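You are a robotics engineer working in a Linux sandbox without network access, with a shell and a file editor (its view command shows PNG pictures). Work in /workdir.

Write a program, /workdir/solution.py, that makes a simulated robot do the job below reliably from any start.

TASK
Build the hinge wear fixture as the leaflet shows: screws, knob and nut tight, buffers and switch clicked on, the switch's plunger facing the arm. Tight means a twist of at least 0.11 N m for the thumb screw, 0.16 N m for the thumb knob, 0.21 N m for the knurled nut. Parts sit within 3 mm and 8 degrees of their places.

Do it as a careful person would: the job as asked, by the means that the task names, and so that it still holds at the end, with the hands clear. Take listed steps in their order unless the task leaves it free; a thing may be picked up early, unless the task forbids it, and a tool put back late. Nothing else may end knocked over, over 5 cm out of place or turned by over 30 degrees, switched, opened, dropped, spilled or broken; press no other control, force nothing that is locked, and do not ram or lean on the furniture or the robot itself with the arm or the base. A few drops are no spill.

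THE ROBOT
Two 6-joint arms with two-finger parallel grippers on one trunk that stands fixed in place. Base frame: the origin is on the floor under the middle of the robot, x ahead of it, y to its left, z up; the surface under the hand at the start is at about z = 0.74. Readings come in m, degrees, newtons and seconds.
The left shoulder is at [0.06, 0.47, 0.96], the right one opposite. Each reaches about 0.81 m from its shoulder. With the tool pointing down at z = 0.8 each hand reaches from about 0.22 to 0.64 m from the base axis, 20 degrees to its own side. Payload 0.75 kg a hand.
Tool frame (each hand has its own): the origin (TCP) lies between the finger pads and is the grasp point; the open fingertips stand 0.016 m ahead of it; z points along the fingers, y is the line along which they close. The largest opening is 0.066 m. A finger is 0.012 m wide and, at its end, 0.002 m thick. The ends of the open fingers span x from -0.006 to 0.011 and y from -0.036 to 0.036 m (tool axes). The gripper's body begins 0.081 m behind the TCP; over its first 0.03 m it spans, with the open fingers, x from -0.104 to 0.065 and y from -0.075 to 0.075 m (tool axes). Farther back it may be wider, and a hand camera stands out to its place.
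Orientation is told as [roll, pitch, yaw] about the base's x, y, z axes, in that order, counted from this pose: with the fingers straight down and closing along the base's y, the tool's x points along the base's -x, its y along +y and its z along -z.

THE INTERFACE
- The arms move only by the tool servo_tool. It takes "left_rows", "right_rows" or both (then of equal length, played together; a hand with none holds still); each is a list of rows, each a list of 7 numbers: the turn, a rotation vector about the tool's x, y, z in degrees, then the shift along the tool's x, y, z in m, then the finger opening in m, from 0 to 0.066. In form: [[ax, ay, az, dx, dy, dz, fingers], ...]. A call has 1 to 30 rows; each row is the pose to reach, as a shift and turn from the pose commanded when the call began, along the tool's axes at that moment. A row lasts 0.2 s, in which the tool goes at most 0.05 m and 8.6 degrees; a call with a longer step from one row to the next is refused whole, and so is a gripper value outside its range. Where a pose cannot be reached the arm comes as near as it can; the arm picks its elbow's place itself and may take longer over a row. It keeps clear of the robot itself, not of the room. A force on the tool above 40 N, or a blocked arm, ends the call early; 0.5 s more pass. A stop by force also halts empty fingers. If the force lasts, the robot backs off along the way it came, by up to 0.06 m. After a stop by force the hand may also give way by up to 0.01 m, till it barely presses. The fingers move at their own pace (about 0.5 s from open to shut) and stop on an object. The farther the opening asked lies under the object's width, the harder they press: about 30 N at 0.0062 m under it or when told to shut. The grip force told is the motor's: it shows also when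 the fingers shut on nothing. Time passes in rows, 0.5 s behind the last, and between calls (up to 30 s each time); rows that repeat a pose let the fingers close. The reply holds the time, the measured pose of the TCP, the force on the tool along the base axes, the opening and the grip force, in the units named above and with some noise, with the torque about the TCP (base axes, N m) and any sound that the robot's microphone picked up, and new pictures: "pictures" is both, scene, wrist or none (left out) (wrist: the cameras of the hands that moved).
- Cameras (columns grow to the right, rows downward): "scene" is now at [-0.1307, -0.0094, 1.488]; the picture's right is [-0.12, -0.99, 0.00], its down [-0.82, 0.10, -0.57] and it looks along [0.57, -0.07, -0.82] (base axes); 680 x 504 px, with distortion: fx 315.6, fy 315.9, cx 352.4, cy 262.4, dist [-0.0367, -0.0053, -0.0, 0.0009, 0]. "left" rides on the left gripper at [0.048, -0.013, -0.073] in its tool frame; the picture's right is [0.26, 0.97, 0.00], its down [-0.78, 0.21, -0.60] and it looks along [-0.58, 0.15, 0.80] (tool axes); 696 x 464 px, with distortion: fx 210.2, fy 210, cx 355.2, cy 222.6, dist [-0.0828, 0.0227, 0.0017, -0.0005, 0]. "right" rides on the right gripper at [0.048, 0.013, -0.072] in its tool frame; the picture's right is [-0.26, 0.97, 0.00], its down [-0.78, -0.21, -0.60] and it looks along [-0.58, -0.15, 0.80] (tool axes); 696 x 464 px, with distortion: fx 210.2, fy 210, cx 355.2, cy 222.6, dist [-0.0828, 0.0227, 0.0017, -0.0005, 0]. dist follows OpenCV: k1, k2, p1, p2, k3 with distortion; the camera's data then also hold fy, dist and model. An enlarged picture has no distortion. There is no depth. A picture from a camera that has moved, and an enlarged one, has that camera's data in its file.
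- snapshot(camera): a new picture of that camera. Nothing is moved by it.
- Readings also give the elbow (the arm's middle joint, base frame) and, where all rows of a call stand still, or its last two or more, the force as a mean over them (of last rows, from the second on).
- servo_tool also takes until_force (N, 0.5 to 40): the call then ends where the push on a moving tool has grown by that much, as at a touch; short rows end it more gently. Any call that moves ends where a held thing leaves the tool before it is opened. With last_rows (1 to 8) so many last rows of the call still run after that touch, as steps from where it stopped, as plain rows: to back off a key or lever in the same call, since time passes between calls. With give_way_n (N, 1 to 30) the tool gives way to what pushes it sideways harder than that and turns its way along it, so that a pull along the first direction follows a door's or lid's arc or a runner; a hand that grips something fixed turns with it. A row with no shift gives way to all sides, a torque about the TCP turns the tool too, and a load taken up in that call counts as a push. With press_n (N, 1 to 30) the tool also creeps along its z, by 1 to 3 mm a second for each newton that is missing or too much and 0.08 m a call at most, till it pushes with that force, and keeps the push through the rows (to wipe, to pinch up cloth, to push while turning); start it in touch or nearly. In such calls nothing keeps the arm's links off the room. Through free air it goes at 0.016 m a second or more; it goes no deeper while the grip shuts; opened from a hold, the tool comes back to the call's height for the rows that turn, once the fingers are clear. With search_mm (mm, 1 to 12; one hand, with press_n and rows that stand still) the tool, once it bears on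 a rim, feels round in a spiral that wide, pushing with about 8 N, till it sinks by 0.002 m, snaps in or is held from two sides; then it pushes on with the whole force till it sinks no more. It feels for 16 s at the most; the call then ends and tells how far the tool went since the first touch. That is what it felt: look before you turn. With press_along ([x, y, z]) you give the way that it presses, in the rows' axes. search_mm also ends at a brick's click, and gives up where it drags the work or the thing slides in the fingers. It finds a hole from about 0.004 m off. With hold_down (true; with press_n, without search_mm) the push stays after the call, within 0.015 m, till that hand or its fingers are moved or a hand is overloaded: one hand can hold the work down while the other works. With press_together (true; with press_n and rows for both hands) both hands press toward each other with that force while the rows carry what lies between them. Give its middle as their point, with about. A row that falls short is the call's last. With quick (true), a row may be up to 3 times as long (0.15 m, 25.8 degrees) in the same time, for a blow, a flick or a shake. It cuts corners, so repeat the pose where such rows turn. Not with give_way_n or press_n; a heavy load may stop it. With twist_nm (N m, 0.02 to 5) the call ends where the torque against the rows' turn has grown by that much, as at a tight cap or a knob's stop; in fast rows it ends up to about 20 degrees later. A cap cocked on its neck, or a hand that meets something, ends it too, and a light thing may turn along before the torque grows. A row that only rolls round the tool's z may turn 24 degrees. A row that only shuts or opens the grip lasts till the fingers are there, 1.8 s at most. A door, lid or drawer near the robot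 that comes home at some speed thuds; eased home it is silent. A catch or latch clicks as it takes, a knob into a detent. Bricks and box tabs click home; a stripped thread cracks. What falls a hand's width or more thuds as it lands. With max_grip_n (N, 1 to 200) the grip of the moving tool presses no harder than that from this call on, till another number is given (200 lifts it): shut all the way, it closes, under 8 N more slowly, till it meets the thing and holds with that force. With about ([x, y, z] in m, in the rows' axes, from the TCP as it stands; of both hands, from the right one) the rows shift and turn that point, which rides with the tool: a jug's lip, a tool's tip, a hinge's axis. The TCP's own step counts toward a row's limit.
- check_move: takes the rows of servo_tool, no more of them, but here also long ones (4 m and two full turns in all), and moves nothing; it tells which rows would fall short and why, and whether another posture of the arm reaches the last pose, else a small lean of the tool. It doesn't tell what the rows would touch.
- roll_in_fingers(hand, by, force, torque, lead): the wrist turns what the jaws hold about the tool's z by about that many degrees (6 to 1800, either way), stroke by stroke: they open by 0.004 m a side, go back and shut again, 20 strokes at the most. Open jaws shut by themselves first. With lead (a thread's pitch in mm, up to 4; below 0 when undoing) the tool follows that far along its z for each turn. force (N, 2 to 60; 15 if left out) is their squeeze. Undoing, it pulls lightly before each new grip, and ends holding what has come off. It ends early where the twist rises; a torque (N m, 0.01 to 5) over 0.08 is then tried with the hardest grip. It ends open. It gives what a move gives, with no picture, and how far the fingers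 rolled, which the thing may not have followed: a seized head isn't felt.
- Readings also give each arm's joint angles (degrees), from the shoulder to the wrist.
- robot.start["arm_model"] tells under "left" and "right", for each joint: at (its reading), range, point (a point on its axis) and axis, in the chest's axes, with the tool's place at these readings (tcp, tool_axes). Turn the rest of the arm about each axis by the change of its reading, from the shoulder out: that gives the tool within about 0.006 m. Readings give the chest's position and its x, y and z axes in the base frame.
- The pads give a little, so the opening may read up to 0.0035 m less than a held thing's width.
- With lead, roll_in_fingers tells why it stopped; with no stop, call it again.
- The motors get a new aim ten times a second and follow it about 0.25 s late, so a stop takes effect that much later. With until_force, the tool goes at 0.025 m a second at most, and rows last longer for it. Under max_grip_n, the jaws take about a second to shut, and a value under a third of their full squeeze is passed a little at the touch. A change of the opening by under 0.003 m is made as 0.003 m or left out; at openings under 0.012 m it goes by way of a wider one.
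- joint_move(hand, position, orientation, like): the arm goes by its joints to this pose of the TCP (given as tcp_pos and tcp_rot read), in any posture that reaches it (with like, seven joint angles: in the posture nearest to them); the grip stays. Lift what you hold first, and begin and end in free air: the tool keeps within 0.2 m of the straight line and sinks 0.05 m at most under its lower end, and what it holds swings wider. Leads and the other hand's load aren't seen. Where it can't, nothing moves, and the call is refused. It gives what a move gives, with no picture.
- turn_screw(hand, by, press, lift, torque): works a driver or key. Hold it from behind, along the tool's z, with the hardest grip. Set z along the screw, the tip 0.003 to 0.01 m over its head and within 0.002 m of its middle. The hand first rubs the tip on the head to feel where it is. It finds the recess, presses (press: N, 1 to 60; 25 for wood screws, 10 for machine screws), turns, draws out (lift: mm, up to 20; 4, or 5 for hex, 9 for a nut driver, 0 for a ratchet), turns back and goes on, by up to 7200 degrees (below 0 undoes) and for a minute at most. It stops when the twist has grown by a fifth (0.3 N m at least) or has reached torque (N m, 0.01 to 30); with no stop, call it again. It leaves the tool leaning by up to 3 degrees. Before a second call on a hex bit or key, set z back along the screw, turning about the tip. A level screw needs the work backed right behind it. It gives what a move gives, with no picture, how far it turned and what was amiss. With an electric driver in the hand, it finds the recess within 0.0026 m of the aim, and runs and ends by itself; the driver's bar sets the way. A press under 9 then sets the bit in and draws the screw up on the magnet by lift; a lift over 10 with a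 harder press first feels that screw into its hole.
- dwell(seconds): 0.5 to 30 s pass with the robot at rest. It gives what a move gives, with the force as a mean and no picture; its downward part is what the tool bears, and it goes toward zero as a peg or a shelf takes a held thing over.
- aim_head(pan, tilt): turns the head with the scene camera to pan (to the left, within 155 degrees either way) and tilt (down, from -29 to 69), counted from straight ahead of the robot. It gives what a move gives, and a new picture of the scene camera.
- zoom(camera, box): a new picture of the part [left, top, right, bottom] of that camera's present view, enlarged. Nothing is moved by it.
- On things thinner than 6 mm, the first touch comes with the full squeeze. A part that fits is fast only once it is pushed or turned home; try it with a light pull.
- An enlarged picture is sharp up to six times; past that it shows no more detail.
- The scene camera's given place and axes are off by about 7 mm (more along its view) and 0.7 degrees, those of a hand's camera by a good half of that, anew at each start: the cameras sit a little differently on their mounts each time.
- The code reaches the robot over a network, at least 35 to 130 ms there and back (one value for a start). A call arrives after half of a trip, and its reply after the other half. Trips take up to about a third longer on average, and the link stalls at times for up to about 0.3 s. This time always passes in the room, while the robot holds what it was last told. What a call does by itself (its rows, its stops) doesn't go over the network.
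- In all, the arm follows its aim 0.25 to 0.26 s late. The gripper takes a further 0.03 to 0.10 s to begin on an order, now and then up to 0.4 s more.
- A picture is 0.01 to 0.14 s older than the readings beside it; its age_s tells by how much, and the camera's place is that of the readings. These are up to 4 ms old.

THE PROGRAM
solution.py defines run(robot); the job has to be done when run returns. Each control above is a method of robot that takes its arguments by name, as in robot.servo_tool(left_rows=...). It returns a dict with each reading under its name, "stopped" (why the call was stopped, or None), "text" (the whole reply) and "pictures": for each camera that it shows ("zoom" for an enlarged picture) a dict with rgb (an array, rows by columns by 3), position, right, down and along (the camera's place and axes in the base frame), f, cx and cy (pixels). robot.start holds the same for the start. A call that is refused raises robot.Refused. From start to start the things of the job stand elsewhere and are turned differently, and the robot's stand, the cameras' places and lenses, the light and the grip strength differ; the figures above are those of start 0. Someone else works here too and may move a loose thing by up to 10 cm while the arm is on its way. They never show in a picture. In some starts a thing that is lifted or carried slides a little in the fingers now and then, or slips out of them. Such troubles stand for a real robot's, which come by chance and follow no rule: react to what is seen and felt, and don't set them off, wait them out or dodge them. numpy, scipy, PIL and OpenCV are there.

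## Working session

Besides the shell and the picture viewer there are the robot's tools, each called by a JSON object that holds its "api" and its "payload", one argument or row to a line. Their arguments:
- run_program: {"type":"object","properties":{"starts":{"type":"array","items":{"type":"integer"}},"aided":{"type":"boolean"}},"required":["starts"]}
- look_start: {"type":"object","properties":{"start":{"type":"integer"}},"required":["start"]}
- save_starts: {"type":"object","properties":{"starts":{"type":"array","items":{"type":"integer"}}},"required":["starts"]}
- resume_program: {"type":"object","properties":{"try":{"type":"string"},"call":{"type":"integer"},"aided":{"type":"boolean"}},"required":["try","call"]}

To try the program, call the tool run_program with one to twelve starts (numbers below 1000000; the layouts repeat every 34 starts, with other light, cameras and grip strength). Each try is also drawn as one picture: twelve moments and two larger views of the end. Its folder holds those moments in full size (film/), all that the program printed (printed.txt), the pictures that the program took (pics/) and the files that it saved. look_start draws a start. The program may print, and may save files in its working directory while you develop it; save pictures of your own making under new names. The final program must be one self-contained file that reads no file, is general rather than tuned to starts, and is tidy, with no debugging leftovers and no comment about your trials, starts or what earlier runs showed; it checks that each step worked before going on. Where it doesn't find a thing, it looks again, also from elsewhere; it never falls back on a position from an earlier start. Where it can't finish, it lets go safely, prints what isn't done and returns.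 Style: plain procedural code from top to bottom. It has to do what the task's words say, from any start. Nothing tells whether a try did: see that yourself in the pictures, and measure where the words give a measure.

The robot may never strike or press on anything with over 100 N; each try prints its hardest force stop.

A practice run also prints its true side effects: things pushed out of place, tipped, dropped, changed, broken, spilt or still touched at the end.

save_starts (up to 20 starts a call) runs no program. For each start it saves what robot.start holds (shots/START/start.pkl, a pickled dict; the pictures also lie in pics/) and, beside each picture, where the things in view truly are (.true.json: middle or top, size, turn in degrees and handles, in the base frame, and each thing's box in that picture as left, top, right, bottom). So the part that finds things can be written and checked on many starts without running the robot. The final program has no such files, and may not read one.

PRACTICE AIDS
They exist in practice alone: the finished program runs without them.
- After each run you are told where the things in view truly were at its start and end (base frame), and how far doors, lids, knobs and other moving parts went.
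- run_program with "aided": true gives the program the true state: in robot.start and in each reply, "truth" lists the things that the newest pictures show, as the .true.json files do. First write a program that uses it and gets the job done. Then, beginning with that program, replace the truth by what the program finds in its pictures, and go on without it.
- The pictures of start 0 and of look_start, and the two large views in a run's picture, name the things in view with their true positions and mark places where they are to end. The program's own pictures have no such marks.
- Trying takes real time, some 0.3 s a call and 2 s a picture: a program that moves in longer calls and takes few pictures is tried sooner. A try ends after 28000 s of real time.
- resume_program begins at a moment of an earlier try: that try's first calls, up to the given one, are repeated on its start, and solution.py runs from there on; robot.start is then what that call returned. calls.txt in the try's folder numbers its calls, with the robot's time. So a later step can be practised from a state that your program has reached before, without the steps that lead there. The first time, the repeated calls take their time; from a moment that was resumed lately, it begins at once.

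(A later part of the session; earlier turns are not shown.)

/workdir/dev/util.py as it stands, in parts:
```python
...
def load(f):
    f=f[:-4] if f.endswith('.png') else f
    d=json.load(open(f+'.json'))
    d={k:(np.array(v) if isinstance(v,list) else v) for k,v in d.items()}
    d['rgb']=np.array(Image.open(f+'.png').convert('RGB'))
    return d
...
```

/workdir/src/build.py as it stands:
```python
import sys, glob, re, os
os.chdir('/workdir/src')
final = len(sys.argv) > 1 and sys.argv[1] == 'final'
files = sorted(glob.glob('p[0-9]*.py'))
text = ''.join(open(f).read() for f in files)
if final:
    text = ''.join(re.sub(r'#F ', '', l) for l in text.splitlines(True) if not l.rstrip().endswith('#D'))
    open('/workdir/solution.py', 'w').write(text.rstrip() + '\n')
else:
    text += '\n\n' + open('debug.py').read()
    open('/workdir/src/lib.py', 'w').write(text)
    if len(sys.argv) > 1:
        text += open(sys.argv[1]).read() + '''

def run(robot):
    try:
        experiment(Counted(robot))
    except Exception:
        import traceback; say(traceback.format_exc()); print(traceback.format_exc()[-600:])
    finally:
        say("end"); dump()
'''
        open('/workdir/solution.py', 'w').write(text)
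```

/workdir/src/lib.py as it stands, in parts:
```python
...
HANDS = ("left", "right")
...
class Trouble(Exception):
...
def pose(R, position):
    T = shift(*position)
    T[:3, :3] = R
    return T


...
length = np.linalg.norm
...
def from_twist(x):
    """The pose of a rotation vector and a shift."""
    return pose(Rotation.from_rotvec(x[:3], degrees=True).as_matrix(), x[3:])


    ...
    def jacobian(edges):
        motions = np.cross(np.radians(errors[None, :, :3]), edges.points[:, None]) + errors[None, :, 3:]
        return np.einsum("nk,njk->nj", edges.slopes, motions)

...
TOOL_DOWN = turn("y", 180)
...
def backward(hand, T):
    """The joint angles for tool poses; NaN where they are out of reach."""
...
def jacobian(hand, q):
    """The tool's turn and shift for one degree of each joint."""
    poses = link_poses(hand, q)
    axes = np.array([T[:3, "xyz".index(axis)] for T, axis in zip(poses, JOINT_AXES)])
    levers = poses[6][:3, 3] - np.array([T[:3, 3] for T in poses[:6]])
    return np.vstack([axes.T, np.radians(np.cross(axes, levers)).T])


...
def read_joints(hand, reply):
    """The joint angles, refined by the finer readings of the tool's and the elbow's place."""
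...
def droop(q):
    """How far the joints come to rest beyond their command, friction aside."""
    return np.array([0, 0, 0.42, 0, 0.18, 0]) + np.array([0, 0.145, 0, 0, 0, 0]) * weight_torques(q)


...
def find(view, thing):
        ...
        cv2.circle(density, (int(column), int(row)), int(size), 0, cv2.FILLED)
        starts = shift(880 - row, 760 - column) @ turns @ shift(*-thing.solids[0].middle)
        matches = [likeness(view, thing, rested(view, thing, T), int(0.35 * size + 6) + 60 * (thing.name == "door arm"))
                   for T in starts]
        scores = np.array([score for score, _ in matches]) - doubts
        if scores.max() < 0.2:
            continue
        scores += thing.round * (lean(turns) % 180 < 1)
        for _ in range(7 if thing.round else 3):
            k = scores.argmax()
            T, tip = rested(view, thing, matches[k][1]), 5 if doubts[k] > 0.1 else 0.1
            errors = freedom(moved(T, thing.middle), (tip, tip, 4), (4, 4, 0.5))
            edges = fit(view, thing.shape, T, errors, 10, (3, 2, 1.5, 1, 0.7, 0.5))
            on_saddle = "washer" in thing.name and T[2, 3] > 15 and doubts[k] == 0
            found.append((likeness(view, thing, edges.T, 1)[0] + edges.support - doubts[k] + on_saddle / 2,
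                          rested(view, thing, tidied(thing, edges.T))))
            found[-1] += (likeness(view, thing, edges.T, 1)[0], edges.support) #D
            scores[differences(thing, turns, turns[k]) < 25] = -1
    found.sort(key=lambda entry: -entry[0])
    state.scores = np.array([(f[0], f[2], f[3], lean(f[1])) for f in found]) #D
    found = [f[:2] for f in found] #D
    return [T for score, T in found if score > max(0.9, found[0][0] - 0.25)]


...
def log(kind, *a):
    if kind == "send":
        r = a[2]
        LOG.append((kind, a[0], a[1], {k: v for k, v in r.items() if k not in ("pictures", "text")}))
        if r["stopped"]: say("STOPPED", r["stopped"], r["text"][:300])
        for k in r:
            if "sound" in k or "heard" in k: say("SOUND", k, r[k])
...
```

View /tmp/m.png

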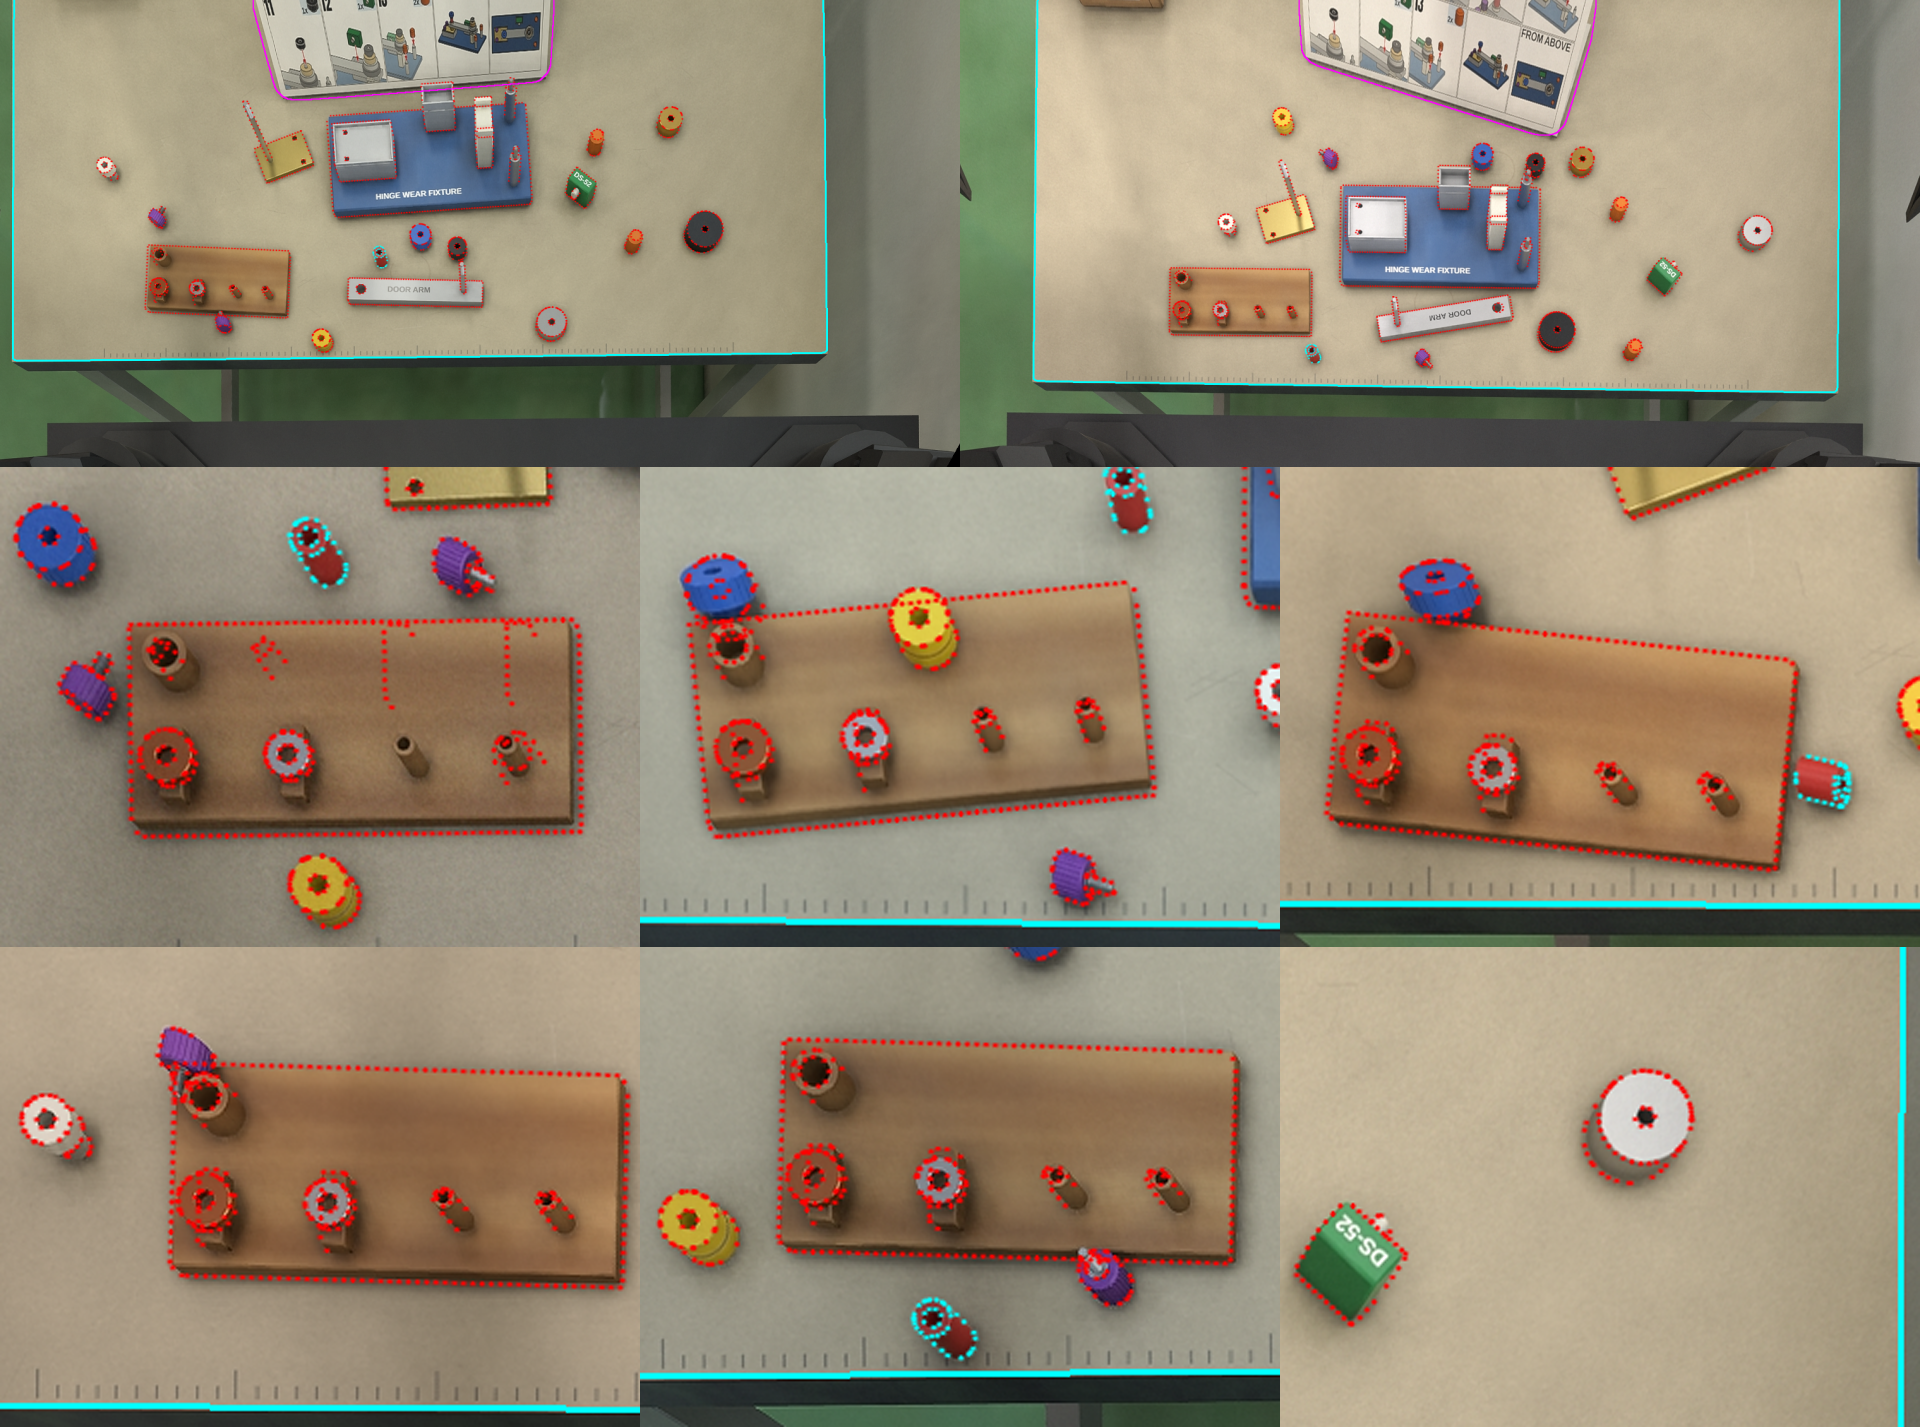

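```bash
cd /workdir/src; python - <<'E'
s=open('p7_survey.py').read()
s=s.replace("(tip, tip, 4), (4, 4, 0.5))","(tip, tip, 4), (4, 4, 4))").replace("range(7 if thing.round else 3)","range(12 if thing.round else 3)").replace("turns[k]) < 25] = -1","turns[k]) < 20] = -1")
open('p7_survey.py','w').write(s)
E
python build.py; export OMP_NUM_THREADS=1; (python sv1.py 12 13 17 18 5 > /tmp/b.txt &) ; cat > t.py <<'E'
from lib import *
import glob
X=[];Y=[];Q=[]
for r in ('013','014','016','018','019','021'):
    for l in pickle.load(open(glob.glob(f'../runs/{r}_*/log.pkl')[0],'rb')):
        if l[0]!='send' or l[3]['stopped']: continue
        for h,(c,q) in l[1].items():
            J=jacobian(h,q); Y.append(J[:3].T@l[3][h+'_wrist_torque']+J[3:].T@l[3][h+'_force']/17.453); X.append(c-q+droop(q)); Q.append(q)
X=np.array(X);Y=np.array(Y);print(len(X))
for j in range(6):
    p=np.polyfit(X[:,j],Y[:,j],1); p2=np.polyfit(Y[:,j],X[:,j],1); print(j,'deg/Nm',round(1/p[0],3),round(p2[0],3),'off',p[1].round(2),'corr',np.corrcoef(X[:,j],Y[:,j])[0,1].round(2),'range',X[:,j].min().round(2),X[:,j].max().round(2))
E
python t.py; sed -n '/^def run/,$p' ../runs/007_start13/solution.py; cut -c1-220 ../runs/007_start13/printed.txt | head -40; sleep 100; cat /tmp/b.txt
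```

```text
384
0 deg/Nm -1.289 -0.045 off -0.07 corr -0.19 range -0.3 0.37
1 deg/Nm -0.868 -0.249 off 0.13 corr -0.54 range -1.36 2.16
2 deg/Nm -0.403 -0.034 off -0.13 corr -0.29 range -1.26 0.72
3 deg/Nm -3.543 -0.243 off -0.05 corr -0.26 range -0.63 0.79
4 deg/Nm -0.45 -0.054 off -0.03 corr -0.35 range -1.43 0.54
5 deg/Nm -8.251 -6.225 off -0.01 corr -0.87 range -0.59 1.99
def run(robot):
    t=[t for t in robot.start['truth'] if t['name']=='hinge fixture'][0]
    F=pose(turn('z',t['yaw']),(*t['centre'][:2],0.74))
    a=apply(F,[-0.125,0.050,0.045]); b=apply(F,[0.128,-0.05,0.052])
    jm(robot,'left',a+[-0.03,0.02,0.1],tool('left',a,38)); jm(robot,'right',b+[-0.03,-0.02,0.1],tool('right',b,25))
    go(robot,'left',a+[0,0,0.03],g=0); go(robot,'left',a,g=0,v=0.005,pictures='wrist')
    go(robot,'right',b+[0,0,0.04],g=0.05); go(robot,'right',b,g=0.05,v=0.005); go(robot,'right',b,g=0,hold=4,pictures='wrist')
    g={'left':0,'right':0}
    both(robot,{'left':np.array([-0.012,0,0])},g,3)
    for i in range(9):
        r=both(robot,{h:np.array([-0.011,0,0]) for h in g},g,4)
        if r['stopped']: break
    call(robot,'zoom',camera='scene',box=[240,120,460,285])
    both(robot,{h:np.array([0.02,0,0]) for h in g},{'left':0,'right':0.05},4)
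    both(robot,{h:np.array([0,0,0.1]) for h in g},{'left':0,'right':0.05},6)
    done()
[([0.6513, 0.0811, 0.7841], [26.8, -16.1, 1.2], 0.0, 25.6)] None
[([0.645, 0.0858, 0.7863], [25.1, -13.0, 2.3], 0.0, 25.8), ([0.5495, -0.1788, 0.7873], [21.1, 10.3, 0.1], 0.0155, 33.4)] None
[([0.6366, 0.0873, 0.7875], [24.1, -12.9, 2.8], 0.0, 25.7), ([0.5393, -0.1792, 0.7871], [19.2, 9.6, -1.0], 0.0155, 33.2)] None
[([0.627, 0.0886, 0.7886], [23.3, -12.7, 3.5], 0.0, 26.1), ([0.5291, -0.1796, 0.7868], [18.2, 11.0, -0.5], 0.0155, 33.1)] None
[([0.6177, 0.0896, 0.7898], [22.8, -12.0, 4.0], 0.0, 26.1), ([0.5182, -0.1798, 0.7867], [18.9, 10.8, 0.2], 0.0155, 33.3)] None
[([0.6082, 0.0922, 0.7917], [20.8, -11.1, 3.9], 0.0, 25.1), ([0.5072, -0.1803, 0.7866], [17.6, 10.5, -0.1], 0.0155, 33.1)] None
[([0.5973, 0.0928, 0.7904], [9.9, -2.1, 8.1], 0.0, 25.5), ([0.4969, -0.1806, 0.7866], [18.3, 10.1, 0.0], 0.0155, 32.5)] None
[([0.5843, 0.0894, 0.7906], [12.6, -5.1, 7.8], 0.0, 25.9), ([0.4854, -0.1804, 0.7862], [19.7, 12.0, 0.0], 0.0155, 32.7)] None
[([0.5728, 0.0884, 0.7905], [11.4, -5.0, 7.8], 0.0, 25.2), ([0.4756, -0.1805, 0.7863], [19.6, 12.6, -0.4], 0.0155, 32.6)] None
[([0.5613, 0.087, 0.7907], [12.2, -4.8, 8.8], 0.0, 26.0), ([0.464, -0.1801, 0.7861], [18.9, 11.4, -0.6], 0.0155, 32.9)] None
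[([0.5671, 0.0765, 0.7903], [-11.1, 9.0, 12.8], 0.0, 25.8), ([0.4699, -0.1805, 0.7855], [-7.8, -5.2, 2.8], 0.0496, 0.0)] None
[([0.5607, 0.0797, 0.8545], [-0.3, 0.2, -6.0], 0.0, 25.7), ([0.47, -0.1816, 0.8716], [0.4, 0.0, -6.7], 0.0496, 0.0)] None
12 time 15 offset [-15.15  -5.8    0.  ] missing []
     door arm [2.62 0.29 0.  ] lean 0.0 0.0 [[1.65, 0.9, 0.74, 0.0], [1.62, 0.97, 0.65, 0.0]] [0, 0]
13 time 23 offset [-13.     9.03   0.  ] missing []
17 time 20 offset [12.71 -7.82  0.  ] missing []
18 time 18 offset [5.21 2.7  0.  ] missing []
5 time 21 offset [-8.08 -0.27 -0.  ] missing []
     silver disc [-9.5  12.93 -0.  ] lean 0.0 0.0 [[1.52, 0.76, 0.76, 0.0], [1.13, 0.89, 0.41, 18.25]] [0]
```

```bash
cd /workdir/src; cat > t.py <<'E'
from lib import *
import glob
L=pickle.load(open('../runs/007_start13/log.pkl','rb')); C={}; X=[];Y=[]
def add(h,c,q,r):
    J=jacobian(h,q); Y.append(-(J[:3].T@r[h+'_wrist_torque']+J[3:].T@r[h+'_force']/17.453)); X.append(c-q+droop(q))
for name,k,r in L:
    if name=='joint_move': C[k['hand']]=pose(Rotation.from_euler('xyz',k['orientation'],degrees=True).as_matrix()@TOOL_DOWN[:3,:3],np.array(k['position'])*1000-[0,0,740])
    if name=='servo_tool':
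        for h in HANDS:
            if h+'_rows' in k:
                C[h]=C[h]@from_twist(np.array(k[h+'_rows'][-1][:6])*[1,1,1,1000,1000,1000]); add(h,backward(h,C[h]),read_joints(h,r),r)
for x,y in list(zip(X,Y))[7:27:3]: print(x,y)
for r in ('015','016','017'):
    for l in pickle.load(open(glob.glob(f'../runs/{r}_*/log.pkl')[0],'rb')):
        if l[0]=='send' and not l[3]['stopped']:
            for h,(c,q) in l[1].items():
                if length(l[3][h+'_force'])>14: add(h,c,q,l[3]); print(r,X[-1],Y[-1],l[3][h+'_force'])
X=np.array(X);Y=np.array(Y)
for j in range(6):
    p=np.polyfit(X[:,j],Y[:,j],1); p2=np.polyfit(Y[:,j],X[:,j],1); print(j,'deg/Nm',round(1/p[0],3),round(p2[0],3),'off',p[1].round(2),'corr',np.corrcoef(X[:,j],Y[:,j])[0,1].round(2))
E
python t.py | tail -40
```

```text
Traceback (most recent call last):
  File "/workdir/src/t.py", line 6, in <module>
    for name,k,r in L:
        ^^^^^^^^
ValueError: too many values to unpack (expected 3)
```

```bash
cd /workdir/src; sed -i 's/for name,k,r in L:/for name,k,r,*_ in L:/' t.py; python t.py 2>&1| tail -40
```

```text
[ 0.3   0.13  1.34  0.23  0.73 -0.21] [ 1.12  3.91  8.24  0.08  4.04 -0.07]
[-1.71  1.    1.44 -0.57  0.95  0.38] [-1.78  6.72  8.64 -0.26  4.28  0.09]
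[ 0.56 -0.1   1.54  0.29  0.59 -0.52] [ 0.58  3.67  8.03 -0.04  3.73 -0.14]
[-2.28  1.16  1.5  -0.61  0.35  0.06] [-2.65  6.95  6.01 -0.37  2.36  0.05]
[ 0.68 -0.23  1.47  0.28  0.64 -0.84] [ 0.7   3.96  8.95  0.08  4.07 -0.14]
[-1.81  1.27  1.26 -0.82  0.56  0.48] [-2.39  7.39  7.09 -0.42  2.42  0.03]
[-0.16  0.87 -0.6   0.02  0.53 -0.05] [-0.22  0.07 -2.6   0.01 -1.17  0.08]
015 [ 0.03  0.78 -0.02  0.22  0.39 -0.15] [-1.84 -1.03 -3.23  0.18 -2.48  0.01] [-12.1, 7.7, 3.0]
015 [ 0.17 -0.72  0.11 -0.33  0.26  0.15] [0.29 0.43 3.94 0.09 3.   0.01] [15.2, -3.6, -4.5]
015 [-0.08  1.16 -0.83  0.29  0.77 -0.46] [-0.   -1.68 -4.15  0.37 -2.74  0.01] [-9.9, -12.2, 1.9]
015 [-0.03  1.08 -0.65  0.24  0.88 -0.09] [-1.17 -1.03 -2.56  0.07 -2.19 -0.05] [-10.9, -8.7, 2.8]
015 [ 0.19 -0.97  0.73 -0.46 -0.13  0.44] [-0.77  0.34  4.02  0.17  2.85  0.  ] [8.3, 12.5, -3.7]
015 [-0.16  1.03 -0.54  0.54  0.53 -0.15] [-2.41 -1.53 -3.74  0.37 -3.29 -0.  ] [-18.5, -2.9, 1.4]
015 [-0.03  0.82  0.04  0.37  0.02  0.05] [-2.18 -1.04 -3.49  0.14 -3.56  0.01] [-16.7, -3.0, 4.5]
015 [ 0.08 -0.91  0.44 -0.33  0.05  0.17] [-0.36  0.6   4.26  0.12  3.09 -0.03] [14.1, 8.6, -3.4]
015 [ 0.11  1.25 -0.88 -0.42  0.91  0.17] [ 0.74 -1.02 -3.65 -0.25 -2.56  0.04] [-13.9, -6.3, 3.2]
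015 [ 0.09  1.07 -0.63 -0.2   0.79  0.28] [ 0.82 -0.62 -3.16 -0.22 -2.51  0.03] [-13.8, -6.5, 4.1]
016 [-0.15 -0.75  0.12 -0.5   0.12 -0.13] [-2.67 -1.31  2.43  0.3   3.49  0.  ] [16.5, -6.2, -6.4]
016 [ 0.09  0.98  0.03 -0.25 -0.42  0.37] [ 2.35  1.45 -2.29 -0.47 -3.47  0.01] [-15.8, 6.6, 7.3]
016 [ 0.08  1.29  0.02 -0.27 -0.65  0.6 ] [ 1.86  2.75 -1.85 -0.33 -3.84  0.05] [-16.0, 8.0, 10.1]
016 [ 0.06  1.69 -0.09 -0.18 -0.83  0.74] [ 0.32  4.7  -0.1   0.42 -3.32  0.16] [-10.0, 7.3, 12.7]
016 [-0.05  2.16 -0.41  0.11 -1.06  0.59] [ 1.01  6.4  -0.72  0.38 -5.05  0.13] [-17.4, 11.2, 18.0]
016 [ 0.03 -0.9   0.37 -0.16  0.37  0.13] [-2.91 -1.52  2.24  0.35  3.79  0.  ] [15.5, -5.9, -6.6]
017 [-0.02 -0.47 -0.38 -0.06  0.45 -0.11] [ 0.36  0.2   3.    0.14  2.7  -0.04] [11.0, -9.6, -1.8]
017 [ 1.12  2.12  0.53  0.45 -0.62  0.57] [1.17 9.83 5.62 0.4  0.24 0.15] [1.1, -4.0, 17.7]
017 [ 1.54  2.55  1.16  0.68 -1.49  1.11] [ 1.96 13.15  5.85  0.66 -1.25  0.18] [-4.8, -1.0, 25.6]
017 [ 1.97  3.36  1.04  0.81 -1.46  1.32] [ 3.17 15.91  6.78  1.01 -1.72  0.22] [-8.0, -1.3, 31.2]
0 deg/Nm 0.85 0.483 off -0.11 corr 0.75
1 deg/Nm 0.399 0.152 off 1.4 corr 0.62
2 deg/Nm 0.203 0.17 off 0.45 corr 0.92
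3 deg/Nm 2.143 0.975 off 0.07 corr 0.67
4 deg/Nm 0.405 0.112 off 0.16 corr 0.53
5 deg/Nm 6.496 4.657 off -0.0 corr 0.85
```

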